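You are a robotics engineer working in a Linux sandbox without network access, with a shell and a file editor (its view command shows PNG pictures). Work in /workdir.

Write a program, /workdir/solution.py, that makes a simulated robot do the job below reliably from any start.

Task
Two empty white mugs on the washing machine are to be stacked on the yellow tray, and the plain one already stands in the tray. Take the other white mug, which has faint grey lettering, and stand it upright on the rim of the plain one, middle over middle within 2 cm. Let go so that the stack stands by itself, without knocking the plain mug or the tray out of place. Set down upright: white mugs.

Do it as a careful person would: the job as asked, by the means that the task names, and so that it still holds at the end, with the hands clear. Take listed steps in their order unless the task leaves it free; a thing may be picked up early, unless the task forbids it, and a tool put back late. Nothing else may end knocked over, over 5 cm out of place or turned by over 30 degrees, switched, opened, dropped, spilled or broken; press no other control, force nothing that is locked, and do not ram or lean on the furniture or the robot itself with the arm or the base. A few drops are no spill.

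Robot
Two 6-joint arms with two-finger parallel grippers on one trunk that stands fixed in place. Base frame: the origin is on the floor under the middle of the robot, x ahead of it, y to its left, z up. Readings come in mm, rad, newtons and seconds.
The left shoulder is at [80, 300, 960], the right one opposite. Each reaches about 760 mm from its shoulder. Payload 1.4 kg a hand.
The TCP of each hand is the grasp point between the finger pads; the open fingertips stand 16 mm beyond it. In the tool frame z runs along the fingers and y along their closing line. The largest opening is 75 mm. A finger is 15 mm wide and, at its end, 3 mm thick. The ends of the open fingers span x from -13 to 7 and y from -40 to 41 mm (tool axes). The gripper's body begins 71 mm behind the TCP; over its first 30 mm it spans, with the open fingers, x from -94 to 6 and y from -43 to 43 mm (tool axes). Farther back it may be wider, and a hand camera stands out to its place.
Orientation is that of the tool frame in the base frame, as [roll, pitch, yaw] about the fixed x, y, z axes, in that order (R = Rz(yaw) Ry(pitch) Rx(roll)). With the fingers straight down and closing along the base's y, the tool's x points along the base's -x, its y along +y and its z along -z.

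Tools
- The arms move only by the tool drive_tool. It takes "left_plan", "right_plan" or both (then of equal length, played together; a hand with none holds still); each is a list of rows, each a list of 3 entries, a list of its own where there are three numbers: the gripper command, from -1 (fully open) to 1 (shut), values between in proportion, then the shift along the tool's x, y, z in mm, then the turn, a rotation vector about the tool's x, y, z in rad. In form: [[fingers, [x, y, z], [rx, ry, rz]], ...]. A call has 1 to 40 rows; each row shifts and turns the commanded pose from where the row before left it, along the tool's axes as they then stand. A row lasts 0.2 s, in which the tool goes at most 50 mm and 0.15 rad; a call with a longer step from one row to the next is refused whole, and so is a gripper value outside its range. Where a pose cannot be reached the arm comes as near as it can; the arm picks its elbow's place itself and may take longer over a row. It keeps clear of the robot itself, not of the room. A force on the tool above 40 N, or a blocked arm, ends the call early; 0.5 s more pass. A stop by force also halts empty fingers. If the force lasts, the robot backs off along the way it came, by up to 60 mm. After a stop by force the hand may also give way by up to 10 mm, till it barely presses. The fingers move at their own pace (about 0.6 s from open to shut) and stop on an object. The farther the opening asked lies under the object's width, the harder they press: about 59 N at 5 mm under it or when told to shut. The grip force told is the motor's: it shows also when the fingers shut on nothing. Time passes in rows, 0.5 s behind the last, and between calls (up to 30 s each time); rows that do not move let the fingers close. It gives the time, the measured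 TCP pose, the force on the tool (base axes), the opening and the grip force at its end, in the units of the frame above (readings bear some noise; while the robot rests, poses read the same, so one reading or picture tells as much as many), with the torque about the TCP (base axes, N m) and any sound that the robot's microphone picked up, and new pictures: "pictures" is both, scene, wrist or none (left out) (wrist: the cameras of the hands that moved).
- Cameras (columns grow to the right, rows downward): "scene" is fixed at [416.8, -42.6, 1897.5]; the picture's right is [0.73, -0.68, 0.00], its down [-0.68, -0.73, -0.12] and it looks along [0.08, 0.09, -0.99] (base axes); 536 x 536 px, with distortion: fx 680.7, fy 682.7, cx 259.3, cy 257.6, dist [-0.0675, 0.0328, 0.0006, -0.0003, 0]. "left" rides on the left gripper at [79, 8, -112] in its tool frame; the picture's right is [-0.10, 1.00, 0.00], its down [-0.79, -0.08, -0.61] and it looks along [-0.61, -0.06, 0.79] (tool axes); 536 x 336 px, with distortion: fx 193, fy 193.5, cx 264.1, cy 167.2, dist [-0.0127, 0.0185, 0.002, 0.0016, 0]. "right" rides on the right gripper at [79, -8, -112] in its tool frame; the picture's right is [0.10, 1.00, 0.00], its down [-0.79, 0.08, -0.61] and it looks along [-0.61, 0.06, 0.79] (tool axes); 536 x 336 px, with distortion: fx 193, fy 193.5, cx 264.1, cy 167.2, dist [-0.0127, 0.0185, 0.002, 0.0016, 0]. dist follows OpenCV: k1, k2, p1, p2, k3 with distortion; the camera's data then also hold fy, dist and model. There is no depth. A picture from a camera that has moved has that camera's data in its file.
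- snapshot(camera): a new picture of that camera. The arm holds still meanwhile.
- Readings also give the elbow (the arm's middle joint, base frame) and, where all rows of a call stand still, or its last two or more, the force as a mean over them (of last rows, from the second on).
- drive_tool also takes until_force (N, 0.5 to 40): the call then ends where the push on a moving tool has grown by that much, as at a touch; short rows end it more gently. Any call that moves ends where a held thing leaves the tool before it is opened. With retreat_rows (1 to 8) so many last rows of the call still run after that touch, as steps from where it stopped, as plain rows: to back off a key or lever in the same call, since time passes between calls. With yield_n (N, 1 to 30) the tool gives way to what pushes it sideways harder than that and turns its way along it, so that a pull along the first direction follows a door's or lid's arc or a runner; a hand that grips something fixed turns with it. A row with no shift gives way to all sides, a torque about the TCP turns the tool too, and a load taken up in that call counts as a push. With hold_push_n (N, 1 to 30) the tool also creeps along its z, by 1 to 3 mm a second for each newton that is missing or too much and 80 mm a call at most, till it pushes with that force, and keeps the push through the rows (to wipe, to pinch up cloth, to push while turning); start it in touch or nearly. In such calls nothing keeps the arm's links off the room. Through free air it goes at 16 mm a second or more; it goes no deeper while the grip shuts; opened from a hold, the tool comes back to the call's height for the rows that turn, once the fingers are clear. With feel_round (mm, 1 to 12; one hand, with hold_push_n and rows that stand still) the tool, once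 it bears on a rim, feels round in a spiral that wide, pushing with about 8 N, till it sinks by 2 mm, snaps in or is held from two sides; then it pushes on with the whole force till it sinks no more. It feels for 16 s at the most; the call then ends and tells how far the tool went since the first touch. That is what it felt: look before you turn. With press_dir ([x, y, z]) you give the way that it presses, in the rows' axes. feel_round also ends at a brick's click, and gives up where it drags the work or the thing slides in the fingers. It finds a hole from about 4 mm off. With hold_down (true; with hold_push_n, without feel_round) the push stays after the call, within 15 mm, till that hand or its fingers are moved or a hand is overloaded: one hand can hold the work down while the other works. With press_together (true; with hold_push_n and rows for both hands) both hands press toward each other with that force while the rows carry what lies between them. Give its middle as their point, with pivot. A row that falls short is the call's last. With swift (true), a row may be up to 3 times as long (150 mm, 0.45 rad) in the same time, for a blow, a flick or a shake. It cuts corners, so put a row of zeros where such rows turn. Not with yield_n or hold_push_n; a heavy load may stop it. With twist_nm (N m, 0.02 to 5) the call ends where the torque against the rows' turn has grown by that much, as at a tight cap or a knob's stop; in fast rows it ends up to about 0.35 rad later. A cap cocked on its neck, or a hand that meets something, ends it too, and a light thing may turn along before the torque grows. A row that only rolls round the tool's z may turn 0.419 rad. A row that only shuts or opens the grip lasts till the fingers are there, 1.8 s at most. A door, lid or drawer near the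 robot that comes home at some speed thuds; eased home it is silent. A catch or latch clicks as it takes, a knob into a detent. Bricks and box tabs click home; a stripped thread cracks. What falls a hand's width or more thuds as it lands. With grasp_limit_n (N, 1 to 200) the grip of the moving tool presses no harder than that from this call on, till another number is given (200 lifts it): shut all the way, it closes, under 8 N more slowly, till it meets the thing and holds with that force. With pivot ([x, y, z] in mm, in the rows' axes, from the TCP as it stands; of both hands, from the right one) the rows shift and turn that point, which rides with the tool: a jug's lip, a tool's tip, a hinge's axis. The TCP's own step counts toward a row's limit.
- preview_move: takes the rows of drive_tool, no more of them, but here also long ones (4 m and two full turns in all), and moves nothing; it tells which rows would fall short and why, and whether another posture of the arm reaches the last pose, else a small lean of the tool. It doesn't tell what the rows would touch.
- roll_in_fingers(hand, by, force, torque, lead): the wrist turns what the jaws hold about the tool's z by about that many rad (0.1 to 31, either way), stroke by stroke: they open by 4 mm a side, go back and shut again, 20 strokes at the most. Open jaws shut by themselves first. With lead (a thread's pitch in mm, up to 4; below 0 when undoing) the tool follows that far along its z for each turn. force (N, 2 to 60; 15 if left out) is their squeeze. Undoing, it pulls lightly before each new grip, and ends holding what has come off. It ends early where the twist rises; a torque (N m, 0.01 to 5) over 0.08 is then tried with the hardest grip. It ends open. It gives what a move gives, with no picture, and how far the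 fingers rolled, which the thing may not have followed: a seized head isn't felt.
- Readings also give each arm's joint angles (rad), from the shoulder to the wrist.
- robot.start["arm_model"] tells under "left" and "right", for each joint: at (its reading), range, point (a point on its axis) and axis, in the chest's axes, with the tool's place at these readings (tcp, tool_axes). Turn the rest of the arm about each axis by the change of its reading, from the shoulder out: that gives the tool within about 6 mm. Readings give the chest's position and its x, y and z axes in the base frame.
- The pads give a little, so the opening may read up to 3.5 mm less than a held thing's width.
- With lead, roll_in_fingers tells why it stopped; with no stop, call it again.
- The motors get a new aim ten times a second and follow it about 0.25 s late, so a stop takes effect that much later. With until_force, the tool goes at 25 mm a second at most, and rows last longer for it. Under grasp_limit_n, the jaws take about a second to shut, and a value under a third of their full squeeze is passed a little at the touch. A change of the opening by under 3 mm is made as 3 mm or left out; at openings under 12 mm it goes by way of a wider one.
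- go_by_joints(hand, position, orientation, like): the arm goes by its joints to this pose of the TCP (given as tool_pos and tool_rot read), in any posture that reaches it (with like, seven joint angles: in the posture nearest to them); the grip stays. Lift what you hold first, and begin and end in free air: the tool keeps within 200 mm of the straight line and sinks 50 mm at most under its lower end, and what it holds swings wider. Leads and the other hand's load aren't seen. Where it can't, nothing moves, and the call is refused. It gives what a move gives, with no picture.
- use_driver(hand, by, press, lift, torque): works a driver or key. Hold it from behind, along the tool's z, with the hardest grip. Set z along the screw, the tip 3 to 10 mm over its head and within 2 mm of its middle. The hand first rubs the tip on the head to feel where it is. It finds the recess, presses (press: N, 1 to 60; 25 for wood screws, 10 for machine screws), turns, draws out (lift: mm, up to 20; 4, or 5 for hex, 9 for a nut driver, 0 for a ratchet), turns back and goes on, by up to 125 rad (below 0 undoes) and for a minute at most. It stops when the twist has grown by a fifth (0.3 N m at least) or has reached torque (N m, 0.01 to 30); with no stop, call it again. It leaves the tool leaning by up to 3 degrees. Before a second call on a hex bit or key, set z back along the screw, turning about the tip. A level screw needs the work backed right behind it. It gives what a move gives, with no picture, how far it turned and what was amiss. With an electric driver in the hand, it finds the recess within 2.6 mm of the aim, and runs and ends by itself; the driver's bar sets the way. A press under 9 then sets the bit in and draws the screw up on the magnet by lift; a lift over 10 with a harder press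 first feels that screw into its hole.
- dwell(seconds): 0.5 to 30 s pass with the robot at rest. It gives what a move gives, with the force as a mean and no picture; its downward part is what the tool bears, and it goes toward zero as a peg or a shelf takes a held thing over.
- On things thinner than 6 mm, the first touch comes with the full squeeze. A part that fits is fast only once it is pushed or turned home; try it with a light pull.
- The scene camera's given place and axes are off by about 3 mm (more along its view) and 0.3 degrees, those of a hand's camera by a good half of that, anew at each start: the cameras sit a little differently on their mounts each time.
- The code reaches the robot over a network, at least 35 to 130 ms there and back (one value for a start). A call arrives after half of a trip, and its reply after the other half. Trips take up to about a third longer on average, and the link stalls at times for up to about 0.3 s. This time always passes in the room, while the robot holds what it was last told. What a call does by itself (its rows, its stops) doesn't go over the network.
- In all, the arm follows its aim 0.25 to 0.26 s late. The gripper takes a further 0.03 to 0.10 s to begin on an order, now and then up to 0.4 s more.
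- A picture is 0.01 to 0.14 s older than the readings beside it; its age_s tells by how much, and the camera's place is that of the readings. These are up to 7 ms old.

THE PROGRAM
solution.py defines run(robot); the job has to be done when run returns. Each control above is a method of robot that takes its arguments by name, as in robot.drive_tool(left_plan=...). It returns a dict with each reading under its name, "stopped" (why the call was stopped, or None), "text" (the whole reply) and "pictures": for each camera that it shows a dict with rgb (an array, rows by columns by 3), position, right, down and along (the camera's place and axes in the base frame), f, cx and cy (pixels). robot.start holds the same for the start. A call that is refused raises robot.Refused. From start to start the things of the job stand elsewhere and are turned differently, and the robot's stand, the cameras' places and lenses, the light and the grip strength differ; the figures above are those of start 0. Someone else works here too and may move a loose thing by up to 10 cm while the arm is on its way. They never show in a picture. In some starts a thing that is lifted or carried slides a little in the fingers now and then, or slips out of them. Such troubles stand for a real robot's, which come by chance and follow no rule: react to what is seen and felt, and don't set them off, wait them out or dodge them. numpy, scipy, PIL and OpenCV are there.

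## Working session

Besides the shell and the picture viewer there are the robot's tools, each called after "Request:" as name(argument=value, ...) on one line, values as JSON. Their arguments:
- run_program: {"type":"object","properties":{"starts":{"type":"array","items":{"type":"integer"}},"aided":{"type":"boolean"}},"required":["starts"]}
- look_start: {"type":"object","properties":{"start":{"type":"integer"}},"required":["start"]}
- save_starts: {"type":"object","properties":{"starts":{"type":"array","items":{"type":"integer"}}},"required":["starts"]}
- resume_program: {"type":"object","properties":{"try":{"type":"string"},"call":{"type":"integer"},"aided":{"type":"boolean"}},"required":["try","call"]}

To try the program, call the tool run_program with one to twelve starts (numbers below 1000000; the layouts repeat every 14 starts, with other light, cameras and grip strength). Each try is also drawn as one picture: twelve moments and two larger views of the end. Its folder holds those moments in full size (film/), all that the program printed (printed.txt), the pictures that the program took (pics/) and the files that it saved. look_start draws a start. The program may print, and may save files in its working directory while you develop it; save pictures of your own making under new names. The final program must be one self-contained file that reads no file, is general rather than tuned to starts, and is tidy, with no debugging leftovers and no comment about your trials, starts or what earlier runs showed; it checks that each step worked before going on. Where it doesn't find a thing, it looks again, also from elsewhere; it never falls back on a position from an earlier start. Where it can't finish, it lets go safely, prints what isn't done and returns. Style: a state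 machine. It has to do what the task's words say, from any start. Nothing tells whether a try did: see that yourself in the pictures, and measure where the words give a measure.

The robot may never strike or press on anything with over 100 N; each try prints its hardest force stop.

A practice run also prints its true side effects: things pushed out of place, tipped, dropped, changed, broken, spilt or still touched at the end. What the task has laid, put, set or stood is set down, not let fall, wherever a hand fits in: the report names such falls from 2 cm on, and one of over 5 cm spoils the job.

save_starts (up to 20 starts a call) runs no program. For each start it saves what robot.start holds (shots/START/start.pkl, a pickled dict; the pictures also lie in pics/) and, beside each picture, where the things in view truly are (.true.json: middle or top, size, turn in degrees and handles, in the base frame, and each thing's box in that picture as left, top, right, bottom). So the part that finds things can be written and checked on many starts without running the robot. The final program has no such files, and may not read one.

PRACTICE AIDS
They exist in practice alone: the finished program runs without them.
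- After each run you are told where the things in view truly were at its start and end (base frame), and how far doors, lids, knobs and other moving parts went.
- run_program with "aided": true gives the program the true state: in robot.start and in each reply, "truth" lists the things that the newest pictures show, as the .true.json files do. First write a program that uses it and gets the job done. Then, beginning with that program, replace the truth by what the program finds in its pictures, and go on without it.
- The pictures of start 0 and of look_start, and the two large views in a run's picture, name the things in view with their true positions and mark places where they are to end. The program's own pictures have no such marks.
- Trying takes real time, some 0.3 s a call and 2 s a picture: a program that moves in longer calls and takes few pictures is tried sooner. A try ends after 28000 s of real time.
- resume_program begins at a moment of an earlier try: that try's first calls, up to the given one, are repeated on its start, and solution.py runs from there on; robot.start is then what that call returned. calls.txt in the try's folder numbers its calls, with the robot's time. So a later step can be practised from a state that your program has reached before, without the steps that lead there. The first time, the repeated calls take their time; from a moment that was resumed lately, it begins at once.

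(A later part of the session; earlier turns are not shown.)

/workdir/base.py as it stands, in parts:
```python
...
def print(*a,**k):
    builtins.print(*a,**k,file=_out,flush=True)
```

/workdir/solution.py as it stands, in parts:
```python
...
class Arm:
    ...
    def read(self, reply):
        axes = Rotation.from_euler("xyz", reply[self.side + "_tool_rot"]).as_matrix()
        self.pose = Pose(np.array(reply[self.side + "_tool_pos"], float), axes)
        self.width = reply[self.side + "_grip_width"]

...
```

```bash
cd /workdir && ls && cat build.sh clean.sh && cat p6_job.py
```

```text
bak
base.py
build.sh
clean.sh
devlib.py
e1.py
e2.py
ex_head.py
handles.pkl
kin.py
li.py
lo.py
m1.png
m2.png
mont.py
mt.py
old_p3.py
old_p5.py
old_p6.py
p0_dbg.py
p1_head.py
p2_vision.py
p3_find.py
p4_arm.py
p5_plan.py
p6_job.py
p9_dbg.py
pics
rep.py
runs
s_new.py
s_old.py
sh.py
shots
show.py
sm.py
solution.py
start0
t1.py
t10.py
t11.py
t12.py
t13.py
t14.py
t2.py
t3.py
t4.py
t5.py
t6.py
t7.py
t8.py
t9.py
x1.py
x2.py
x3.py
x4.py
x5.py
z1.py
#!/bin/bash
# dev build with logging; extra files are appended before the wrapper
cat p1_head.py p0_dbg.py p2_vision.py p3_find.py p4_arm.py p5_plan.py p6_job.py "$@" p9_dbg.py > solution.py
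#!/bin/bash
# final build: no logging
cat p1_head.py p2_vision.py p3_find.py p4_arm.py p5_plan.py p6_job.py | grep -v -E '^\s*dbg[a-z_]*\(' > solution.py
python3 -c "import ast,sys; ast.parse(open('solution.py').read()); print('ok')"
grep -n dbg solution.py; wc -l solution.py


# ----------------------------------------------------------------- the job

WORK_MIDDLE = np.array([520.0, 0.0, 0.0])
WIDEST_PINCH = 7.8  # a wider one lies too deep on the round wall
FIRM_PINCH = 5.5  # a narrower one has slid out toward the fingertips
WELL_STACKED = 13.0  # the largest offset that is left as it is
MAX_SETBACKS = 8
MAX_SEARCHES = 3
SAG_OUT, SAG_DOWN, SAG_PITCH = 11.0, 21.0, 4 * DEG  # how the hand gives way under a mug


class Job:
    """The state machine: each state does one step, checks it and returns the next state.

    Mugs and goals are kept as the scene camera places them. The arm's readings differ from
    that by `bias` and `lean_fix`, which are measured anew wherever both are at hand.
    """

    def __init__(self, robot):
        self.robot = robot
        self.arms = [Arm(robot, "left"), Arm(robot, "right")]
        self.scene = None          # the view of the last survey
        self.sighted = None        # the plain and the lettered mug, as far as that view shows them
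        self.plain = None          # the mug in the tray
        self.lettered = None       # the mug to be moved, where it was last seen
        self.home = None           # where it last stood on the worktop
        self.handle = None
        self.goal = None
        self.grip = None
        self.chord = PINCH_CHORD
        self.failed = []           # the grips that went wrong with the mug where it stands now
        self.held = None           # the lettered mug in the tool's frame, while it is pinched
        self.bias = np.zeros(3)
        self.lean_fix = np.eye(3)
        self.plain_hidden = False  # the plain mug is in place but can't be seen under the held one
        self.reseats = 0
        self.moves = 0
        self.searches = 0
        self.setbacks = []

    def run(self):
        state = self.clear_view
        while state is not None:
            dbg("STATE", state.__name__)
            try:
                state = state()
            except Halted as reason:
                state = self.setback(f"the arm halted ({reason})")

    @property
    def arm(self):
        return self.grip.arm

    @property
    def stacking(self):
        return self.goal.foot[2] == STACK_Z

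    @property
    def holding(self):
        return self.held is not None and self.arm.opening == 0 and self.arm.width > 1

    def setback(self, trouble):
        """Note what went wrong and choose the state that makes a fresh try possible."""
        print("Setback:", trouble)
        dbg("SETBACK", trouble)
        self.setbacks.append(trouble)
        self.failed += [self.grip] if self.grip else []
        if len(self.setbacks) > MAX_SETBACKS + 2:
            return self.give_up
        if self.holding:
            return self.put_back
        return self.withdraw if self.grip else self.clear_view

    # Seeing.

    def look(self, camera):
        reply = self.robot.snapshot(camera=camera)
        dbg_pic(self, camera, reply)
        return View(reply["pictures"][camera])

    def look_from_above(self):
        solids = [solid + self.bias for arm in self.arms for solid in arm.solids(arm.pose, arm.width)]
        return self.look("scene").without(solids)

    def identify(self, view, mugs):
        """Tell the mug in the tray from the other one; either may be missing."""
        in_tray = [mug for mug in mugs if tray_round(view, mug) > 0.3]
        if self.plain is None:
            plain = max(in_tray, key=lambda mug: tray_round(view, mug), default=None)
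        else:
            plain = min(in_tray, key=lambda mug: apart(mug.foot, self.plain.foot), default=None)
        return plain, next((mug for mug in mugs if mug is not plain), None)

    def note_mugs(self, plain, lettered, handle):
        if self.failed and apart(lettered.foot, self.lettered.foot) > 25:
            self.failed = []
        guess = upright(plain.foot, TRAY_FLOOR_Z)
        fit = track(self.scene, guess, 6, (20, 20, 0.3), 0.002)
        self.plain = fit.mug if fit.match > FAIR_MATCH else guess
        self.lettered, self.handle = lettered, handle

    def see_standing(self, expected):
        """The standing mug as the working hand's camera and the arm's readings place it, or None."""
        view = self.look(self.arm.side)
        return track_near(view, [swung(view, expected, np.array(shift)) for shift in product((0, -46, 46), repeat=2)])

    def held_well(self):
        """Measure anew how the mug lies in the fingers, and whether it is still deep enough in them."""
        tool = self.arm.pose
        guesses = [self.held.carried(tool).turned(tool.place, turn(angle * DEG * tool.axes[:, 1]))
                   for angle in (0, -9, 9, -18, 18)]
        mug = track_near(self.look(self.arm.side), guesses)
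        if mug is None:
            return False
        self.held = mug.carried(self.arm.pose.inverse())
        self.lettered = self.held_in_scene()
        dbg("   held", slanted(0, self.grip.pitch) @ self.held.rim, np.degrees(slanted(0, self.grip.pitch) @ self.held.axis)[:2], "depth %.1f" % (self.held.rim @ self.held.axis))
        return self.held.rim @ self.held.axis > 0 and self.arm.width > 2

    def held_in_scene(self):
        mug = self.held.carried(self.arm.pose)
        return Mug(mug.foot + self.bias, self.lean_fix @ mug.axis)

    def see_held_from_above(self, scene, reach, lean):
        """Correct the arm's readings by where the scene camera sees the held mug."""
        expected = self.held_in_scene()
        fit = track(scene, expected, reach, (15, 15, 1), lean, (-lean, 0, lean))
        dbg_fit("above", fit, expected)
        if fit.match < GOOD_MATCH:
            return False
        self.lettered = fit.mug
        self.bias[:2] += (fit.mug.foot - expected.foot)[:2]
        self.lean_fix = turn_between(expected.axis, fit.mug.axis) @ self.lean_fix
        dbg("   off goal", fit.mug.foot - self.goal.foot, "bias", self.bias)
        return True

    def see_plain_below(self, scene):
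        """Fit the plain mug by what shows of it under the lettered one."""
        fit = track(scene.without([mug_solid(self.lettered, 3)]), self.plain, 6, (10, 10, 0.3), 0.002)
        dbg_fit("below", fit, self.plain)
        if fit.match < FAIR_MATCH:
            return False
        self.plain = fit.mug
        self.goal = upright(self.plain.foot, STACK_Z)
        return True

    # Moving with the mug.

    def pose_for(self, foot, azimuth):
        """The tool's pose that holds the mug with its foot at foot, as upright as reach allows."""
        slack = 6 if apart(foot, self.plain.foot) < MUG_RADIUS else 20
        axes = slanted(azimuth, self.grip.pitch)
        axes = turn_between(self.lean_fix @ axes @ self.held.axis, UP) @ axes
        for tilt in np.arange(16) * DEG:
            tilted = turn(-tilt * heading(azimuth + np.pi / 2)) @ axes
            pose = Pose(foot + MUG_RADIUS * tilt * UP - self.bias - tilted @ self.held.foot, tilted)
            if self.arm.slack(pose) >= slack:
                break
        return self.arm.within_reach(pose, slack)

    def in_front(self, place, z):
        """The place at height z, no farther back than the tray: tall things stand behind that."""
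        return np.array([min(place[0], self.plain.foot[0] + 15), place[1], z])

    def touch_down(self, seat):
        """Sink in small steps toward the pose seat till the mug bears on something; False if it doesn't.

        The mug bears when the tool no longer follows its aim and the hand droops less than while it sank.
        """
        arm = self.arm
        step, friction = 3.0, 13.0
        lost, hanging = -friction, arm.droop - DEG
        for _ in range(int((arm.pose.place[2] - seat.place[2] + 70) / step)):
            height = arm.pose.place[2]
            arm.drive(arm.aim_for(Pose(np.r_[seat.place[:2], height], seat.axes)).shifted(-step * UP), pace=6)
            sunk = height - arm.pose.place[2]
            lost += step - sunk
            if sunk > 0.7 * step:
                lost, hanging = 0.0, arm.droop
            dbg("   lost %.1f gap %.1f" % (lost, arm.pose.place[2] - seat.place[2]))
            if lost > 19 or (lost > 9 and arm.droop < hanging - 1.2 * DEG):
                return True
            if arm.pose.place[2] < seat.place[2] - 30:
                break
        return False

    def take_up(self, azimuth):
        """Raise the mug straight off what it bears on."""
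        self.arm.move(self.pose_for(self.held_in_scene().foot + 55 * UP, azimuth), pace=8)

    def back_off(self):
        """Open the fingers if they pinch anything, and draw them up and back from the mug."""
        arm = self.arm
        self.held = None
        if 1 < arm.width < PINCH_OPENING - 4:
            arm.set_opening(PINCH_OPENING)
        rise = min(self.lettered.rim[2] - self.bias[2] + 62 - arm.pose.place[2], 85)
        if rise > 0 and apart(arm.pose.place, arm.rest.place) > 50:
            azimuth, pitch = azimuth_of(arm.pose.axes[:, 2]), np.arcsin(-arm.pose.axes[2, 2])
            out = arm.pose.shifted(0.65 * rise * UP - 10 * heading(azimuth))
            clear = Pose(arm.pose.place + rise * UP - 50 * heading(azimuth), slanted(azimuth, min(pitch, 42 * DEG)))
            arm.move(arm.within_reach(out), arm.within_reach(clear), pace=15)

    # States.

    def clear_view(self):
        for arm in self.arms:
            arm.move(arm.pose.shifted(max(arm.rest.place[2] - 50 - arm.pose.place[2], 0) * UP), arm.rest, pace=40)
        return self.survey

    def survey(self):
        """Find the mugs from above: side by side, or stacked."""
        self.bias, self.lean_fix = np.zeros(3), np.eye(3)
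        scene = self.scene = self.look_from_above()
        plain, lettered = self.sighted = self.identify(scene, find_standing(scene, WORKTOP_Z, WORK_MIDDLE, 420))
        dbg("   survey", plain and plain.foot, lettered and lettered.foot)
        if plain and lettered:
            self.note_mugs(plain, lettered, handle_direction(scene, lettered))
            return self.plan
        on_top = find_standing(scene, STACK_Z, self.plain.foot, 130) if self.moves else []
        if on_top:
            self.lettered = on_top[0]
            return self.inspect
        return self.look_around

    def look_around(self):
        """Look with the hands' cameras for what the survey missed; what it did show tells how far they are off."""
        for arm in self.arms:
            arm.move(arm.lookout.shifted(-25 * self.searches * UP), pace=40)
            view = self.look(arm.side).without(arm.solids(arm.pose, arm.width)[:1])
            arm.move(arm.rest, pace=40)
            mugs = find_standing(view, WORKTOP_Z + 10, WORK_MIDDLE, 300, 20, 0.08, CLEAR_MATCH)
            nearby = self.identify(view, [mug for mug in mugs if abs(mug.foot[2] - WORKTOP_Z) < 55])
            dbg("   around", [mug and mug.foot for mug in nearby], [mug.foot for mug in mugs])
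            pairs = list(zip(self.sighted, nearby))
            error = next((near.foot - above.foot for above, near in pairs
                          if above and near and apart(near.foot, above.foot) < 60), 0.0)
            plain, lettered = (above or (near and upright(near.foot - error, WORKTOP_Z)) for above, near in pairs)
            if plain and lettered and apart(plain.foot, lettered.foot) > 2 * MUG_RADIUS:
                seen = (self.scene, lettered) if self.sighted[1] else (view, nearby[1])
                self.note_mugs(plain, lettered, handle_direction(*seen))
                return self.plan
        self.searches += 1
        following = self.setback("the two mugs were not both found standing upright")
        return following if self.searches < MAX_SEARCHES else self.give_up

    def inspect(self):
        """Measure the stack."""
        top = refine(self.scene, self.lettered, self.lettered, (20, 20, 0.3), 0.05)
        under = self.scene.without([mug_solid(top.mug, 3)])
        below = track(under, upright(top.mug.foot, TRAY_FLOOR_Z), 28, (30, 30, 0.3), 0.002)
        dbg_fit("top", top, self.lettered)
        dbg_fit("below", below, self.plain)
        if below.match > GOOD_MATCH:
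            self.plain = below.mug
        offset = apart(top.mug.foot, self.plain.foot)
        if offset <= WELL_STACKED and top.mug.tilt < 4 * DEG:
            print(f"Done: the mug stands on the plain one, {offset:.0f} mm from its middle.")
            dbg("DONE", offset)
            return None
        self.setbacks.append(f"the mug stands {offset:.0f} mm off the plain one's middle, "
                             f"tilted by {top.mug.tilt / DEG:.0f} degrees")
        print("Setback:", self.setbacks[-1])
        self.lettered = top.mug
        self.handle = handle_direction(self.scene, top.mug)
        return self.plan

    def plan(self):
        if len(self.setbacks) > MAX_SETBACKS or self.moves > MAX_SETBACKS:
            return self.give_up
        if self.home is None or (self.lettered.foot[2] < TRAY_EDGE_Z and tray_round(self.scene, self.lettered) < 0.3):
            self.home = self.lettered
        planner = Planner(self.arms, self.scene, self.plain, self.handle, self.failed)
        self.goal, self.grip = planner.next_move(self.lettered)
        self.chord = PINCH_CHORD
        if self.grip is None:
            return self.setback("no hand reaches both mugs")
        dbg("   plan", "handle %.0f" % np.degrees(self.handle), self.goal.foot, self.arm.side, self.grip.side, np.degrees(self.grip[2:5]))
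        return self.approach

    def approach(self):
        """Bring the open hand to where its camera sees the mug from close by."""
        arm, grip = self.arm, self.grip
        pinch = pinch_pose(self.lettered, grip.pick, grip.side, grip.pitch)
        viewpoint = arm.within_reach(pinch.shifted(82 * UP - 48 * heading(grip.pick)))
        arm.opening = PINCH_OPENING
        arm.move(arm.pose.shifted(25 * UP), arm.within_reach(viewpoint.shifted(35 * UP)), viewpoint, pace=40)
        mug = self.see_standing(self.lettered)
        if mug is None or apart(mug.foot, self.lettered.foot) > 32 + 150 * mug.tilt:
            return self.setback("the hand's camera did not find the mug where it had been seen")
        self.relate(mug)
        return self.straddle

    def relate(self, mug):
        """Take the difference between the scene camera and the arm from the standing mug as the hand sees it."""
        self.bias = self.lettered.foot - mug.foot
        self.lean_fix = turn_between(mug.axis, self.lettered.axis)

    def straddle(self):
        """Lower one finger inside the mug's wall and one outside it, looking on the way."""
        arm, grip = self.arm, self.grip
        mug = Mug(self.lettered.foot - self.bias, self.lean_fix.T @ self.lettered.axis)
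        for height, tolerance in ((48, 0), (12, 0), (0, 2.5), (0, 3), (0, 4)):
            pose = pinch_pose(mug, grip.pick, grip.side, grip.pitch, self.chord)
            pose = pose.shifted(height * (mug.axis - 0.25 * heading(grip.pick)))
            arm.move(pose, pace=6 + 0.3 * height)
            arm.settle(pose, 4 if height else 1.5)
            before, mug = mug, self.see_standing(mug)
            if mug is None or apart(mug.foot, before.foot) > 15:
                return self.setback("the mug was lost from its place as the fingers came down")
            miss = arm.pose.place - pinch_pose(mug, grip.pick, grip.side, grip.pitch, self.chord).place
            dbg("   straddle miss", miss)
            if abs(miss @ mug.axis) < tolerance and np.linalg.norm(miss) < 2 * tolerance:
                self.relate(mug)
                dbg("   bias", self.bias, np.degrees(mug.axis[:2]))
                self.held = mug.carried(arm.pose.inverse())
                return self.pinch
        return self.setback("the fingers did not come to lie about the mug's wall")

    def pinch(self):
        """Shut the fingers on the wall; if they lie too deep, try again higher up."""
        arm = self.arm
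        arm.set_opening(0.0)
        if arm.width > WIDEST_PINCH and self.chord > PINCH_CHORD - 6:
            self.chord -= min(2.5 * (arm.width - WIDEST_PINCH) + 3, 6)
            dbg("   REPINCH", arm.width, self.chord)
            self.held = None
            arm.set_opening(PINCH_OPENING)
            return self.straddle
        if arm.width > 11 or not self.held_well():
            self.back_off()
            return self.setback("the fingers did not close well on the mug's wall")
        return self.lift

    def lift(self):
        """Take up the mug's weight, against the arm's sag, and raise it."""
        arm = self.arm
        self.moves += 1
        self.plain_hidden, self.reseats = False, 0
        outward = heading(azimuth_of(arm.aim.place - arm.base))
        loaded = Pose(arm.aim.place + SAG_OUT * outward + SAG_DOWN * UP,
                      turn(SAG_PITCH * np.cross(outward, UP)) @ arm.aim.axes)
        arm.drive(arm.within_reach(loaded, 3), arm.within_reach(loaded.shifted(55 * UP - 8 * outward), 6), pace=12)
        if not self.held_well():
            return self.setback("the mug slid too far in the fingers as it was lifted")
        return self.carry

    def carry(self):
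        """Rise to the height of travel and bring the mug over its goal."""
        arm, grip = self.arm, self.grip
        here = self.held_in_scene().foot
        height = max(here[2], self.goal.foot[2] + CLEARANCE + 4)
        if height > here[2] + 10:
            arm.move(self.pose_for(upright(here, height).foot, grip.pick),
                     self.pose_for(self.in_front(here, height), grip.pick), pace=20)
            if not self.held_well():
                return self.setback("the mug slid too far in the fingers as it was raised")
        arm.move(self.pose_for(upright(self.goal.foot, height).foot, grip.place), pace=25)
        return self.align

    def align(self):
        """Hold the mug upright just over its goal, as the scene camera sees both."""
        for attempt in range(6):
            held_well = self.held_well()
            scene = self.look_from_above()
            seen = held_well and self.see_held_from_above(scene, 12 if attempt else 32, 0.06)
            if self.stacking:
                if not seen:
                    return self.setback("the mug was not seen to lie well in the fingers")
                if not self.see_plain_below(scene) and not self.plain_hidden:
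                    return self.find_plain
            offset = apart(self.lettered.foot, self.goal.foot)
            close = offset < 6 and self.lettered.tilt < (2 + attempt) * DEG if self.stacking else offset < 12
            if not seen or (attempt and close):
                return self.lower
            self.arm.move(self.pose_for(self.goal.foot + 22 * UP, self.grip.place), pace=12)
        return self.setback("the mug could not be held over the plain one") if self.stacking else self.lower

    def find_plain(self):
        """Take the mug aside and look for the plain one anew."""
        grip = self.grip
        aside = 95 * grip.side * heading(grip.place + np.pi / 2) - 55 * heading(grip.place)
        self.arm.move(self.pose_for(self.goal.foot + (CLEARANCE + 8) * UP, grip.place),
                      self.pose_for(self.goal.foot + (CLEARANCE + 8) * UP + aside, grip.place), pace=25)
        scene = self.look_from_above().without([mug_solid(self.held_in_scene(), 8)])
        plain = self.identify(scene, find_standing(scene, TRAY_FLOOR_Z, self.plain.foot, 180))[0]
        if plain is None or not self.held_well():
            return self.setback("the plain mug is no longer where it was seen")
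        self.plain, self.goal, self.plain_hidden = plain, upright(plain.foot, STACK_Z), True
        return self.carry

    def lower(self):
        """Set the mug down by touch; on the plain mug, see that it sits over the middle."""
        if not self.touch_down(self.pose_for(self.goal.foot, self.grip.place)):
            return self.setback("the mug met nothing where it was to be set down")
        if not self.stacking:
            return self.release
        firm = self.held_well() and self.arm.width > FIRM_PINCH
        gap = self.held_in_scene().foot[2] - STACK_Z
        dbg("   contact gap %.1f" % gap)
        if abs(gap) < 16:
            self.bias[2] -= gap
            scene = self.look_from_above()
            if self.see_held_from_above(scene, 12, 0.015):
                self.see_plain_below(scene)
                if apart(self.lettered.foot, self.goal.foot) < (10 if firm else WELL_STACKED + 2):
                    return self.release
        self.reseats += 1
        if self.reseats > 3:
            return self.setback("the mug could not be seated on the plain one's middle")
        self.take_up(self.grip.place)
        return self.align

    def release(self):
        self.arm.set_opening(PINCH_OPENING)
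        if self.arm.width < PINCH_OPENING - 8:
            return self.setback("the fingers did not open")
        self.lettered = self.goal
        return self.withdraw

    def put_back(self):
        """Take the mug to where it last stood on the worktop, to be gripped anew."""
        arm, grip, home = self.arm, self.grip, self.home.foot
        here = self.held_in_scene().foot
        low = WORKTOP_Z + CLEARANCE + 10
        height, way = max(here[2], low), []
        if apart(here, home) > MUG_RADIUS and self.stacking:
            height = max(height, STACK_Z + CLEARANCE + 15)
            arm.move(self.pose_for(upright(here, height).foot, azimuth_of(arm.pose.axes[:, 2])), pace=12)
            way = [self.in_front(home, height)]
        self.goal, self.grip = upright(home, WORKTOP_Z), grip._replace(place=grip.pick)
        way += [upright(home, height).foot, upright(home, low).foot]
        arm.move(*[self.pose_for(foot, grip.pick) for foot in way], pace=20)
        return self.align

    def withdraw(self):
        self.back_off()
        self.arm.opening = PINCH_OPENING
        self.arm.move(self.arm.rest, pace=35)
        return self.survey

    def give_up(self):
        try:
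            if self.holding:
                self.touch_down(self.arm.pose.shifted((WORKTOP_Z - self.held_in_scene().foot[2]) * UP))
                self.lettered = self.held_in_scene()
            if self.grip:
                self.back_off()
                self.arm.move(self.arm.rest, pace=35)
        except Halted as reason:
            print(f"The arm halted on its way clear ({reason}).")
        print("Not done: the lettered mug does not stand on the middle of the plain one.",
              f"Last setback: {self.setbacks[-1]}." if self.setbacks else "")
        return None


def run(robot):
    Job(robot).run()
```

```bash
cd /workdir && cat p1_head.py p4_arm.py p5_plan.py
```

```text
"""Stack the lettered white mug on the plain one that stands in the yellow tray.

A mug is wider than the jaws open, so it is pinched by its wall, with the hand
slanted as steeply as the arm's reach allows. Mugs are found by fitting their
outline to the pictures. Lengths are in mm, angles in rad, places in the base frame.
"""
import re
from collections import namedtuple
from itertools import product

import cv2
import numpy as np
from scipy.spatial.transform import Rotation

UP = np.array([0.0, 0.0, 1.0])
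DEG = np.pi / 180

# The things of the job.
WORKTOP_Z = 850.0
TRAY_FLOOR_Z = 854.0
TRAY_EDGE_Z = 880.0
MUG_HEIGHT = 97.0
MUG_RADIUS = 40.3
MUG_BORE = 36.0
MUG_FLOOR = 7.0
HANDLE_REACH = 74.0
STACK_Z = TRAY_FLOOR_Z + MUG_HEIGHT


# ---------------------------------------------------------------- geometry

def unit(v):
    return v / np.linalg.norm(v, axis=-1, keepdims=True)


def turn(rotvec):
    return Rotation.from_rotvec(rotvec).as_matrix()


def rotvec(matrix):
    return Rotation.from_matrix(matrix).as_rotvec()


def turn_between(a, b):
    """The smallest rotation that takes direction a to direction b."""
    a, b = unit(a), unit(b)
    normal = np.cross(a, b)
    sine = np.linalg.norm(normal)
    return turn(normal * np.arctan2(sine, a @ b) / max(sine, 1e-12))


def heading(azimuth):
    return np.array([np.cos(azimuth), np.sin(azimuth), 0.0])


def circle(count):
    return np.array([heading(2 * np.pi * i / count) for i in range(count)])


def box(x, y, z):
    return np.array(list(product(x, y, z)), float)


def azimuth_of(v):
    return np.arctan2(v[1], v[0])


def wrap(angle):
    return (angle + np.pi) % (2 * np.pi) - np.pi


def apart(a, b):
    """Level distance between places."""
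    return np.linalg.norm((np.asarray(a) - b)[..., :2], axis=-1)


class Pose(namedtuple("Pose", "place axes")):
    """A frame: its origin, and its axes as columns."""

    def shifted(self, by):
        return Pose(self.place + by, self.axes)

    def outward(self, points):
        return points @ self.axes.T + self.place

    def then(self, other):
        return Pose(self.outward(other.place), self.axes @ other.axes)

    def inverse(self):
        return Pose(-self.axes.T @ self.place, self.axes.T)


class Mug(namedtuple("Mug", "foot axis")):
    """A mug's pose: the middle of its underside, and its axis."""

    @property
    def rim(self):
        return self.foot + MUG_HEIGHT * self.axis

    @property
    def tilt(self):
        return np.arccos(np.clip(self.axis[2], -1, 1))

    def carried(self, pose):
        return Mug(pose.outward(self.foot), pose.axes @ self.axis)

    def turned(self, pivot, rotation):
        return self.carried(Pose(pivot - rotation @ pivot, rotation))

    def cross_axes(self):
        first = unit(np.cross(self.axis, np.eye(3)[np.argmin(np.abs(self.axis))]))
        return np.array([first, np.cross(self.axis, first)])

    def nudged(self, shift, lean):
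        return Mug(self.foot + shift, unit(self.axis + lean))


def upright(place, z):
    return Mug(np.array([place[0], place[1], z], float), UP)



# -------------------------------------------------------------------- arms

class Halted(Exception):
    """A move ended early or was refused."""


def slanted(azimuth, pitch):
    """Tool axes that point along azimuth, pitch below level, and close on a level line."""
    along = np.cos(pitch) * heading(azimuth) - np.sin(pitch) * UP
    closing = heading(azimuth + np.pi / 2)
    return np.c_[np.cross(closing, along), closing, along]


class Arm:
    """One arm. Its joints are soft, so the aim that it is sent differs from the pose that it reads."""

    MAX_OPENING = 75.0

    def __init__(self, robot, side):
        self.robot, self.side = robot, side
        self.read(robot.start)
        self.aim = self.pose
        self.opening = self.MAX_OPENING

        model = robot.start["arm_model"][side]
        chest = np.array(robot.start["chest position"], float)
        base, shoulder, _, elbow, wrist, _, roll = np.array(model["point"], float) + chest
        tool = Pose(np.array(model["tcp"], float) + chest, np.array(model["tool_axes"], float).T)
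        self.base = np.array([base[0], base[1], shoulder[2]])
        self.shoulder_out = apart(shoulder, base)
        self.upper, self.fore = np.linalg.norm(elbow - shoulder), np.linalg.norm(wrist - elbow)
        self.knuckle = tool.inverse().outward(np.array(model["point"][5]) + chest)
        self.knuckle[:2] = tool.inverse().outward(roll)[:2]
        self.wrist_link = np.linalg.norm(tool.outward(self.knuckle) - wrist)
        self.camera = tool.inverse().outward(np.array(robot.start["pictures"][side]["position"], float))
        self.rest = Pose(self.base + np.array([250.0, 0.1 * self.base[1], 45.0]), slanted(0.0, 75 * DEG))
        self.lookout = Pose(self.base + np.array([260.0, -0.25 * self.base[1], 160.0]),
                            slanted(-np.sign(self.base[1]) * 40 * DEG, 55 * DEG))

    def read(self, reply):
        axes = Rotation.from_euler("xyz", reply[self.side + "_tool_rot"]).as_matrix()
        self.pose = Pose(np.array(reply[self.side + "_tool_pos"], float), axes)
        self.width = reply[self.side + "_grip_width"]

    @property
    def droop(self):
        """By how much the hand points lower than it is aimed: this grows with its load."""
        return rotvec(self.pose.axes @ self.aim.axes.T) @ heading(azimuth_of(self.pose.place - self.base) + np.pi / 2)

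    def joints(self, pose):
        """Where the shoulder, wrist and knuckle lie with the tool at pose."""
        knuckle = pose.outward(self.knuckle)
        out = heading(azimuth_of(knuckle - self.base))
        along = pose.axes[:, 2]
        link = unit((along @ out) * out + along[2] * UP)
        return self.base + self.shoulder_out * out, knuckle - self.wrist_link * link, knuckle

    def slack(self, pose):
        """How far the arm is from being stretched straight at pose."""
        shoulder, wrist, _ = self.joints(pose)
        return self.upper + self.fore - np.linalg.norm(wrist - shoulder)

    def within_reach(self, pose, slack=12.0):
        """The pose, drawn level toward the shoulder as far as reach demands."""
        inward = -heading(azimuth_of(pose.place - self.base))
        for _ in range(100):
            if self.slack(pose) >= slack:
                break
            pose = pose.shifted(3 * inward)
        return pose

    def solids(self, pose, width):
        """Convex bodies that enclose the fingers, the hand and the arm with the tool at pose."""
        half = width / 2
        ball = box((-1, 1), (-1, 1), (-1, 1))
        tool = [np.r_[box((-14, 9), (-half - 8, half + 8), (20,)), box((-55, 9), (-half - 34, half + 34), (-62,))],
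                box((-96, 10), (-50, 50), (-60, -105)),
                box((-85, 0), (-42, 42), (-100, -205)),
                np.r_[self.camera + 20 * ball, self.knuckle + 20 * ball]]
        shoulder, wrist, knuckle = self.joints(pose)
        span = np.linalg.norm(wrist - shoulder)
        line = (wrist - shoulder) / span
        foot = min((self.upper ** 2 - self.fore ** 2 + span ** 2) / (2 * span), self.upper)
        elbow = shoulder + foot * line + np.sqrt(self.upper ** 2 - foot ** 2) * unit(UP - line[2] * line)
        limbs = [np.r_[a + 31 * ball, b + 31 * ball] for a, b in ((knuckle, wrist), (wrist, elbow))]
        return [pose.outward(solid) for solid in tool] + limbs

    def drive(self, *aims, pace=30.0, pause=1):
        """Send the aim through these poses, pace mm a row at most."""
        fingers = 1 - 2 * self.opening / self.MAX_OPENING
        rows, here = [], self.aim
        for aim in aims:
            shift, twist = aim.place - here.place, rotvec(here.axes.T @ aim.axes)
            count = int(np.ceil(max(np.linalg.norm(shift) / pace, np.linalg.norm(twist) / (0.0035 * pace), 1)))
            for i in range(count):
                axes = here.axes @ turn(twist * i / count)
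                rows.append([fingers, (axes.T @ shift / count).tolist(), (twist / count).tolist()])
            here = aim
        rows += [[fingers, [0, 0, 0], [0, 0, 0]]] * pause
        for first in range(0, len(rows), 40):
            try:
                reply = self.robot.drive_tool(**{self.side + "_plan": rows[first:first + 40]})
            except self.robot.Refused as refusal:
                raise Halted(str(refusal)) from refusal
            self.read(reply)
            dbg_move(self, reply, here)
            short = [float(length) for length in re.findall(r"short by ([\d.]+) mm", reply["text"])]
            if reply["stopped"] or short:
                self.aim = self.pose
                harmless = self.hangs_under(here, reply["stopped"]) if reply["stopped"] else max(short) < 8
                if harmless and first + 40 >= len(rows):
                    return
                raise Halted(reply["stopped"] or "out of reach")
        self.aim = here

    def hangs_under(self, aim, stop):
        """Whether the tool merely sags below aim, which the robot has taken for a blocked arm."""
        return "blocked" in stop and apart(aim.place, self.pose.place) < 25 and 40 < (aim.place - self.pose.place)[2] < 75

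    def aim_for(self, pose):
        """The aim that brings the tool to pose if it trails the aim as it does now."""
        swing = turn(wrap(azimuth_of(pose.place - self.base) - azimuth_of(self.pose.place - self.base)) * UP)
        lag = swing @ self.aim.axes @ self.pose.axes.T @ swing.T
        return self.within_reach(Pose(pose.place + swing @ (self.aim.place - self.pose.place), lag @ pose.axes), 3.0)

    def move(self, *poses, pace=30.0):
        self.drive(*[self.aim_for(pose) for pose in poses], pace=pace)

    def settle(self, pose, tolerance):
        """Work the tool through the joints' friction till it reads close to pose, in height above all."""
        for _ in range(10):
            if apart(self.pose.place, pose.place) < 2 * tolerance and abs(self.pose.place[2] - pose.place[2]) < tolerance:
                return
            self.move(pose, pace=5)

    def set_opening(self, opening):
        self.opening = opening
        self.drive(pause=4)


# ---------------------------------------------------------------- planning

# side +1: the hand is left of the mug; pick and place are the hand's azimuths.
Grip = namedtuple("Grip", "arm side pitch pick place cost")
PITCHES = np.array([56, 50, 46, 42, 39, 36, 33, 30]) * DEG
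PINCH_CHORD = 39.0  # a finger that spans more of the round wall wedges the mug out
PINCH_OPENING = 44.0
CLEARANCE = 30.0
SPARE_PITCH = 7 * DEG  # reach kept in hand for righting a mug that has slid


def pinch_pose(mug, azimuth, side, pitch, chord=PINCH_CHORD):
    """The tool's pose for pinching a mug's wall where the wall runs along azimuth."""
    ahead = 16 * np.cos(pitch) + 7.5 * np.sin(pitch)
    depth = np.clip((chord - ahead - 7 / np.sin(pitch)) * np.tan(pitch), 3.5, 20.0)
    behind = depth / np.tan(pitch) + 7 / np.sin(pitch)
    place = (0.5 * (behind - ahead) * heading(azimuth) - depth * UP
             + side * 0.5 * (MUG_RADIUS + MUG_BORE - 2) * heading(azimuth + np.pi / 2))
    return Pose(mug.rim, turn_between(UP, mug.axis)).then(Pose(place, slanted(azimuth, pitch)))


class Planner(namedtuple("Planner", "arms scene plain handle failed")):
    """Chooses the next move of a mug whose handle points along handle; failed lists the grips that went wrong."""

    def next_move(self, mug):
        """The goal and the grip for it (None if there is none).

        The goal is the plain mug's rim, or a place on the worktop from which that is better reached.
        """
        stack = upright(self.plain.foot, STACK_Z)
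        direct = self.best_grip(mug, stack, SPARE_PITCH)
        if direct and direct.pitch > 35 * DEG and not self.failures(direct.arm, direct.side):
            return stack, direct
        onward = [(self.best_grip(spot, stack, SPARE_PITCH), spot) for spot in self.free_spots(mug)]
        better = [(grip.cost, spot) for grip, spot in onward if grip and (not direct or grip.cost < direct.cost - 4)]
        for _, spot in sorted(better, key=lambda entry: entry[0]):
            grip = self.best_grip(mug, spot, 0)
            if grip:
                return spot, grip
        return stack, direct or self.best_grip(mug, stack, 0)

    def failures(self, arm, side):
        return sum(grip.arm is arm and grip.side == side for grip in self.failed)

    def best_grip(self, mug, goal, spare):
        """The best way to take the mug to goal with one hand, or None.

        Steep pinches hold best. Beyond that, the scene camera should see the mug at goal.
        """
        over_goal = upright(goal.foot, goal.foot[2] + CLEARANCE)
        pixels = draw(self.scene, over_goal, outline(over_goal, self.scene.eye))[0]
        grips = []
        for arm, side, pitch in product(self.arms, (1, -1), PITCHES):
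            picks = [(azimuth, skew) for azimuth, skew in self.azimuths(arm, mug, side, pitch, 0)
                     if abs(wrap(azimuth + side * np.pi / 2 - self.handle)) > 52 * DEG]
            places = self.azimuths(arm, goal, side, pitch, spare) if picks else []
            for place, place_skew in places:
                hand = arm.solids(pinch_pose(over_goal, place, side, pitch), 7)
                hidden = max(0.55 - self.scene.without(hand).shows(pixels).mean(), 0)
                for pick, pick_skew in picks:
                    cost = (0.08 * (pick_skew + place_skew) - pitch) / DEG + 60 * hidden + 2 * self.failures(arm, side)
                    grips.append(Grip(arm, side, pitch, pick, place, cost))
        return min(grips, key=lambda grip: grip.cost, default=None)

    def azimuths(self, arm, mug, side, pitch, spare):
        """The azimuths from which the arm reaches a mug clear of the plain one, each with its skew from the arm."""
        straight = azimuth_of(mug.foot - arm.base) + side * MUG_RADIUS / apart(mug.foot, arm.base)
        for skew in np.array([0, -10, 10, -20, 20, -30, 30]) * DEG:
            pose = pinch_pose(mug, straight + skew, side, pitch)
            steeper = pinch_pose(mug, straight + skew, side, pitch + spare)
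            parts = np.array([pose.place, pose.outward(arm.camera)])
            clear = (parts[:, 2] > STACK_Z + 40) | (apart(parts, self.plain.foot) > HANDLE_REACH + 20)
            if clear.all() and arm.slack(steeper.shifted((CLEARANCE + 5) * UP)) >= 12:
                yield straight + skew, abs(skew)

    def free_spots(self, mug):
        """Places on bare worktop to which the mug can go on a straight way toward the tray's middle or near side."""
        tone = tone_against(self.scene, mug)
        footprint = np.r_[(MUG_RADIUS + 26) * circle(24), (HANDLE_REACH + 12) * heading(self.handle) + 10 * circle(4)]
        for toward in (self.plain.foot, self.plain.foot - np.array([80.0, 0, 0])):
            for distance in np.arange(40, apart(mug.foot, toward), 20):
                spot = upright(mug.foot + distance * heading(azimuth_of(toward - mug.foot)), WORKTOP_Z)
                points = np.r_[spot.foot + footprint, spot.foot + footprint[:24] + (TRAY_EDGE_Z - WORKTOP_Z) * UP]
                colours = self.scene.sample(tone, self.scene.project(points))
                if np.any(np.ptp(colours, axis=1) > 0.3 * colours.mean(axis=1) + 0.05):
                    break
                yield spot
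```

```bash
cd /workdir && ./build.sh && python3 -c "import ast; ast.parse(open('solution.py').read()); print('ok')" && cat sm.py x1.py p9_dbg.py p0_dbg.py
```

```text
ok
import sys,re,glob
for d in sorted(glob.glob('runs/%s*'%sys.argv[1])):
    L=open(d+'/out.txt').read().split('\n');o=[]
    for l in L:
        l=re.sub(r'\s+',' ',l).strip()
        if l.startswith('STATE'): o.append(l[6:])
        elif l.startswith(('SETBACK','DONE','plan','contact','REPINCH','bias')): o.append('<'+l[:110].replace('straddle ','')+'>')
    pics=[l for l in L if l.startswith('   pic') and 'wrapp' in l]
    print(d[5:],' '.join(o),'\n    END',pics[-1][3:] if pics else '')

_Job = Job
class Job(_Job):
    def __init__(self, robot):
        super().__init__(robot)
        x = [t for t in robot.start['truth'] if t['name'].startswith('wrapped')][0]['centre'][0]
        self.test = {591: 'plain', 399: 'around', 480: 'offset', 380: 'giveup', 542: 'offset', 465: 'plain'}[int(round(x))]
        self.fired = False
        dbg('TEST', self.test)
    def fire(self, name):
        if self.test == name and not self.fired:
            self.fired = True
            return True
    def lift(self):
        if self.stacking and self.fire('plain'):
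            self.plain = upright(self.plain.foot + [-35, 50, 0], TRAY_FLOOR_Z); self.goal = upright(self.plain.foot, STACK_Z)
        return super().lift()
    def survey(self):
        s = super().survey()
        if self.fire('around'):
            self.plain = self.lettered = None
            return self.look_around
        return s
    def lower(self):
        if self.stacking and self.fire('offset'):
            self.touch_down(self.pose_for(self.goal.foot + [0, -17, 0], self.grip.place))
            return self.release
        if self.stacking and self.fire('giveup'):
            self.setbacks += ['x'] * 11
            return self.setback('forced')
        return super().lower()

_run = run
def run(robot):
    try:
        _run(robot)
    finally:
        _pk.dump(_LOG, open('log.pkl', 'wb'))
import pickle as _pk, sys as _sys
np.set_printoptions(precision=1, suppress=True, linewidth=200)
_out = open('out.txt', 'w'); _LOG = []; _TR = [None]
def dbg(*a):
    print(*a, file=_out, flush=True)
def dbg_move(arm, r, aim):
    az = azimuth_of(arm.pose.place - arm.base); B = slanted(az, 0)[:, ::-1] * [1, 1, -1]
    dbg('   mv', arm.side[0], r['t'], arm.pose.place, 'lag', (aim.place - arm.pose.place) @ B, np.degrees(rotvec(aim.axes @ arm.pose.axes.T)) @ B,
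        'F', np.array(r[arm.side + '_force']) @ B, 'w', arm.width, 'slack %.0f' % arm.slack(aim), r['stopped'] or '',
        [l for l in r['text'].split('\n') if not l.startswith(('t:', 'left_', 'right_', 'chest', 'left joints', 'right joints')) and l != r['stopped']] or '')
def dbg_pic(job, cam, r):
    st = _sys._getframe(1)
    while st.f_back.f_code.co_name != 'run': st = st.f_back
    _LOG.append(dict(cam=cam, pic=r['pictures'][cam], truth=r.get('truth'), state=st.f_code.co_name, fits=[],
                     arms={a.side: (tuple(a.pose), a.width) for a in job.arms}, bias=job.bias.copy()))
    s = ''
    for t in r.get('truth') or []:
        if 'mug' in t['name']:
            a = np.radians(t['yaw'] - 90)
            s += ' %s [%.0f %.0f %.0f] yaw %.0f tilt %.0f' % (t['name'][:5], t['centre'][0] - 17 * np.cos(a), t['centre'][1] - 17 * np.sin(a), t['centre'][2] - 48.3, t['yaw'] - 90, t['tilt'])
    dbg('   pic', len(_LOG) - 1, cam, s)
def dbg_fit(tag, fit, exp):
    _LOG[-1]['fits'].append((tag, tuple(fit.mug), tuple(exp), fit.match, fit.seen))
    dbg('   fit', tag, fit.mug.foot, 'd', fit.mug.foot - exp.foot, 'lean', np.degrees(fit.mug.axis[:2]), 'match %.2f seen %.2f' % (fit.match, fit.seen))
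```

Request:
run_program(starts=[58,67,57,72], aided=true)

```text
start 58: the program ran to its end; ended at 105 s after 80 calls; force stops 0; side effects: none; picture: runs/025_start58/film.png
truly, at the start (base frame, mm): wrapped mug blank middle [562.0, -200.0, 898.0], turned 90.0 degrees; plain mug middle [517.0, 130.0, 902.0], turned 90.0 degrees; washing machine soap drawer middle [417.0, 236.0, 770.0], slid to 0.0 (shut 0.0, open 200.0); washing machine start button middle [334.0, -205.0, 760.0], slid to -0.0 (shut 0.0, open 2.0); finished work tray middle [500.0, 130.0, 865.0], turned -180.0 degrees; washing machine power button middle [334.0, -100.0, 760.0], slid to -0.0 (shut 0.0, open 2.0); washing machine program dial middle [326.0, 55.0, 776.0], turned to -0.0 degrees (shut 0.0, open 315.0); lint roller middle [470.0, 600.0, 876.0], turned 100.0 degrees; fabric softener middle [710.0, 170.0, 981.0], turned -100.0 degrees; laundry detergent middle [690.0, -70.0, 991.0], turned -90.0 degrees; lid middle [710.0, 170.0, 1098.0], turned -100.0 degrees; lid middle [690.0, -70.0, 1116.0], turned -90.0 degrees
truly, at the end (base frame, mm): wrapped mug blank middle [512.0, 142.0, 999.0], turned 131.0 degrees; plain mug middle [517.0, 130.0, 902.0], turned 90.0 degrees; washing machine start button middle [334.0, -205.0, 760.0], slid to -0.0 (shut 0.0, open 2.0); washing machine soap drawer middle [417.0, 236.0, 770.0], slid to 0.0 (shut 0.0, open 200.0); finished work tray middle [500.0, 130.0, 865.0], turned 180.0 degrees; washing machine power button middle [334.0, -100.0, 760.0], slid to -0.0 (shut 0.0, open 2.0); washing machine program dial middle [326.0, 55.0, 776.0], turned to -0.0 degrees (shut 0.0, open 315.0); fabric softener middle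 [710.0, 170.0, 981.0], turned -100.0 degrees; lid middle [710.0, 170.0, 1098.0], turned -100.0 degrees
truly, parts that move: washing machine soap drawer slides from 0 (shut) to 200 (open) mm: 0 at the start, 0 to 0 on the way, 0 at the end; washing machine start button slides from 0 (shut) to 2 (open) mm: -0 at the start, -0 to -0 on the way, -0 at the end; washing machine power button slides from 0 (shut) to 2 (open) mm: -0 at the start, -0 to -0 on the way, -0 at the end; washing machine program dial turns from 0 (shut) to 315 (open) degrees: -0 at the start, -0 to -0 on the way, -0 at the end
Done: the mug stands on the plain one, 1 mm from its middle.

start 67: the program ran to its end; ended at 87 s after 65 calls; force stops 0; side effects: none; picture: runs/025_start67/film.png
truly, at the start (base frame, mm): wrapped mug blank middle [572.0, -87.0, 898.0], turned 90.0 degrees; plain mug middle [617.0, 180.0, 902.0], turned 90.0 degrees; washing machine soap drawer middle [517.0, 286.0, 770.0], slid to 0.0 (shut 0.0, open 200.0); washing machine start button middle [434.0, -155.0, 760.0], slid to -0.0 (shut 0.0, open 2.0); tumble dryer start button middle [414.0, 485.0, 760.0], slid to -0.0 (shut 0.0, open 2.0); washing machine program dial middle [426.0, 105.0, 776.0], turned to -0.0 degrees (shut 0.0, open 315.0); finished work tray middle [600.0, 180.0, 865.0], turned -180.0 degrees; washing machine power button middle [434.0, -50.0, 760.0], slid to -0.0 (shut 0.0, open 2.0); tumble dryer power button middle [414.0, 590.0, 760.0], slid to -0.0 (shut 0.0, open 2.0); lint roller middle [570.0, 650.0, 876.0], turned 100.0 degrees; fabric softener middle [810.0, 220.0, 981.0], turned -100.0 degrees
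truly, at the end (base frame, mm): wrapped mug blank middle [620.0, 180.0, 999.0], turned 94.0 degrees; plain mug middle [617.0, 180.0, 902.0], turned 90.0 degrees; washing machine soap drawer middle [517.0, 286.0, 770.0], slid to 0.0 (shut 0.0, open 200.0); washing machine start button middle [434.0, -155.0, 760.0], slid to -0.0 (shut 0.0, open 2.0); washing machine program dial middle [426.0, 105.0, 776.0], turned to -0.0 degrees (shut 0.0, open 315.0); finished work tray middle [600.0, 180.0, 865.0], turned 180.0 degrees; washing machine power button middle [434.0, -50.0, 760.0], slid to -0.0 (shut 0.0, open 2.0)
truly, parts that move: washing machine soap drawer slides from 0 (shut) to 200 (open) mm: 0 at the start, 0 to 0 on the way, 0 at the end; washing machine start button slides from 0 (shut) to 2 (open) mm: -0 at the start, -0 to -0 on the way, -0 at the end; tumble dryer start button slides from 0 (shut) to 2 (open) mm: -0 at the start, -0 to -0 on the way, -0 at the end; washing machine program dial turns from 0 (shut) to 315 (open) degrees: -0 at the start, -0 to -0 on the way, -0 at the end; washing machine power button slides from 0 (shut) to 2 (open) mm: -0 at the start, -0 to -0 on the way, -0 at the end; tumble dryer power button slides from 0 (shut) to 2 (open) mm: -0 at the start, -0 to -0 on the way, -0 at the end
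Setback: the arm halted (stopped in row 8 (left hand): the held thing left the tool; the commanded pose is now the measured one)
Done: the mug stands on the plain one, 3 mm from its middle.

start 57: the program ran to its end; ended at 83 s after 62 calls; force stops 0; side effects: none; picture: runs/025_start57/film.png
truly, at the start (base frame, mm): wrapped mug blank middle [484.0, -225.0, 898.0], turned 90.0 degrees; plain mug middle [517.0, 80.0, 902.0], turned 90.0 degrees; washing machine start button middle [334.0, -255.0, 760.0], slid to -0.0 (shut 0.0, open 2.0); washing machine soap drawer middle [417.0, 186.0, 770.0], slid to 0.0 (shut 0.0, open 200.0); tumble dryer start button middle [314.0, 385.0, 760.0], slid to -0.0 (shut 0.0, open 2.0); washing machine power button middle [334.0, -150.0, 760.0], slid to -0.0 (shut 0.0, open 2.0); finished work tray middle [500.0, 80.0, 865.0], turned -180.0 degrees; tumble dryer power button middle [314.0, 490.0, 760.0], slid to -0.0 (shut 0.0, open 2.0); lint roller middle [470.0, 550.0, 876.0], turned 100.0 degrees; washing machine program dial middle [326.0, 5.0, 776.0], turned to -0.0 degrees (shut 0.0, open 315.0); fabric softener middle [710.0, 120.0, 981.0], turned -100.0 degrees; lid middle [710.0, 120.0, 1098.0], turned -100.0 degrees; laundry detergent middle [690.0, -120.0, 991.0], turned -90.0 degrees
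truly, at the end (base frame, mm): wrapped mug blank middle [516.0, 81.0, 999.0], turned 89.0 degrees; plain mug middle [517.0, 80.0, 902.0], turned 90.0 degrees; washing machine start button middle [334.0, -255.0, 760.0], slid to -0.0 (shut 0.0, open 2.0); washing machine soap drawer middle [417.0, 186.0, 770.0], slid to 0.0 (shut 0.0, open 200.0); washing machine power button middle [334.0, -150.0, 760.0], slid to -0.0 (shut 0.0, open 2.0); finished work tray middle [500.0, 80.0, 865.0], turned 180.0 degrees; washing machine program dial middle [326.0, 5.0, 776.0], turned to -0.0 degrees (shut 0.0, open 315.0); laundry detergent middle [690.0, -120.0, 991.0], turned -90.0 degrees
truly, parts that move: washing machine start button slides from 0 (shut) to 2 (open) mm: -0 at the start, -0 to -0 on the way, -0 at the end; washing machine soap drawer slides from 0 (shut) to 200 (open) mm: 0 at the start, 0 to 0 on the way, 0 at the end; tumble dryer start button slides from 0 (shut) to 2 (open) mm: -0 at the start, -0 to -0 on the way, -0 at the end; washing machine power button slides from 0 (shut) to 2 (open) mm: -0 at the start, -0 to -0 on the way, -0 at the end; tumble dryer power button slides from 0 (shut) to 2 (open) mm: -0 at the start, -0 to -0 on the way, -0 at the end; washing machine program dial turns from 0 (shut) to 315 (open) degrees: -0 at the start, -0 to -0 on the way, -0 at the end
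Setback: the hand's camera did not find the mug where it had been seen
Setback: the arm halted (stopped in row 8 (left hand): the held thing left the tool; the commanded pose is now the measured one)
Done: the mug stands on the plain one, 2 mm from its middle.

start 72: the program ran to its end; ended at 95 s after 78 calls; force stops 0; side effects: none; picture: runs/025_start72/film.png
truly, at the start (base frame, mm): wrapped mug blank middle [562.0, -200.0, 898.0], turned 90.0 degrees; plain mug middle [517.0, 130.0, 902.0], turned 90.0 degrees; washing machine soap drawer middle [417.0, 236.0, 770.0], slid to 0.0 (shut 0.0, open 200.0); washing machine start button middle [334.0, -205.0, 760.0], slid to -0.0 (shut 0.0, open 2.0); finished work tray middle [500.0, 130.0, 865.0], turned -180.0 degrees; washing machine power button middle [334.0, -100.0, 760.0], slid to -0.0 (shut 0.0, open 2.0); washing machine program dial middle [326.0, 55.0, 776.0], turned to -0.0 degrees (shut 0.0, open 315.0); lint roller middle [470.0, 600.0, 876.0], turned 100.0 degrees; fabric softener middle [710.0, 170.0, 981.0], turned -100.0 degrees; laundry detergent middle [690.0, -70.0, 991.0], turned -90.0 degrees; lid middle [710.0, 170.0, 1098.0], turned -100.0 degrees; lid middle [690.0, -70.0, 1116.0], turned -90.0 degrees
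truly, at the end (base frame, mm): wrapped mug blank middle [515.0, 134.0, 999.0], turned 104.0 degrees; plain mug middle [517.0, 130.0, 902.0], turned 90.0 degrees; washing machine soap drawer middle [417.0, 236.0, 770.0], slid to 0.0 (shut 0.0, open 200.0); washing machine start button middle [334.0, -205.0, 760.0], slid to -0.0 (shut 0.0, open 2.0); finished work tray middle [500.0, 130.0, 865.0], turned 180.0 degrees; washing machine power button middle [334.0, -100.0, 760.0], slid to -0.0 (shut 0.0, open 2.0); washing machine program dial middle [326.0, 55.0, 776.0], turned to -0.0 degrees (shut 0.0, open 315.0); fabric softener middle [710.0, 170.0, 981.0], turned -100.0 degrees; lid middle [710.0, 170.0, 1098.0], turned -100.0 degrees
truly, parts that move: washing machine soap drawer slides from 0 (shut) to 200 (open) mm: 0 at the start, 0 to 0 on the way, 0 at the end; washing machine start button slides from 0 (shut) to 2 (open) mm: -0 at the start, -0 to -0 on the way, -0 at the end; washing machine power button slides from 0 (shut) to 2 (open) mm: -0 at the start, -0 to -0 on the way, -0 at the end; washing machine program dial turns from 0 (shut) to 315 (open) degrees: -0 at the start, -0 to -0 on the way, -0 at the end; tumble dryer start button slides from 0 (shut) to 2 (open) mm: -0 at the start, -0 to -0 on the way, -0 at the end
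Done: the mug stands on the plain one, 1 mm from its middle.
```

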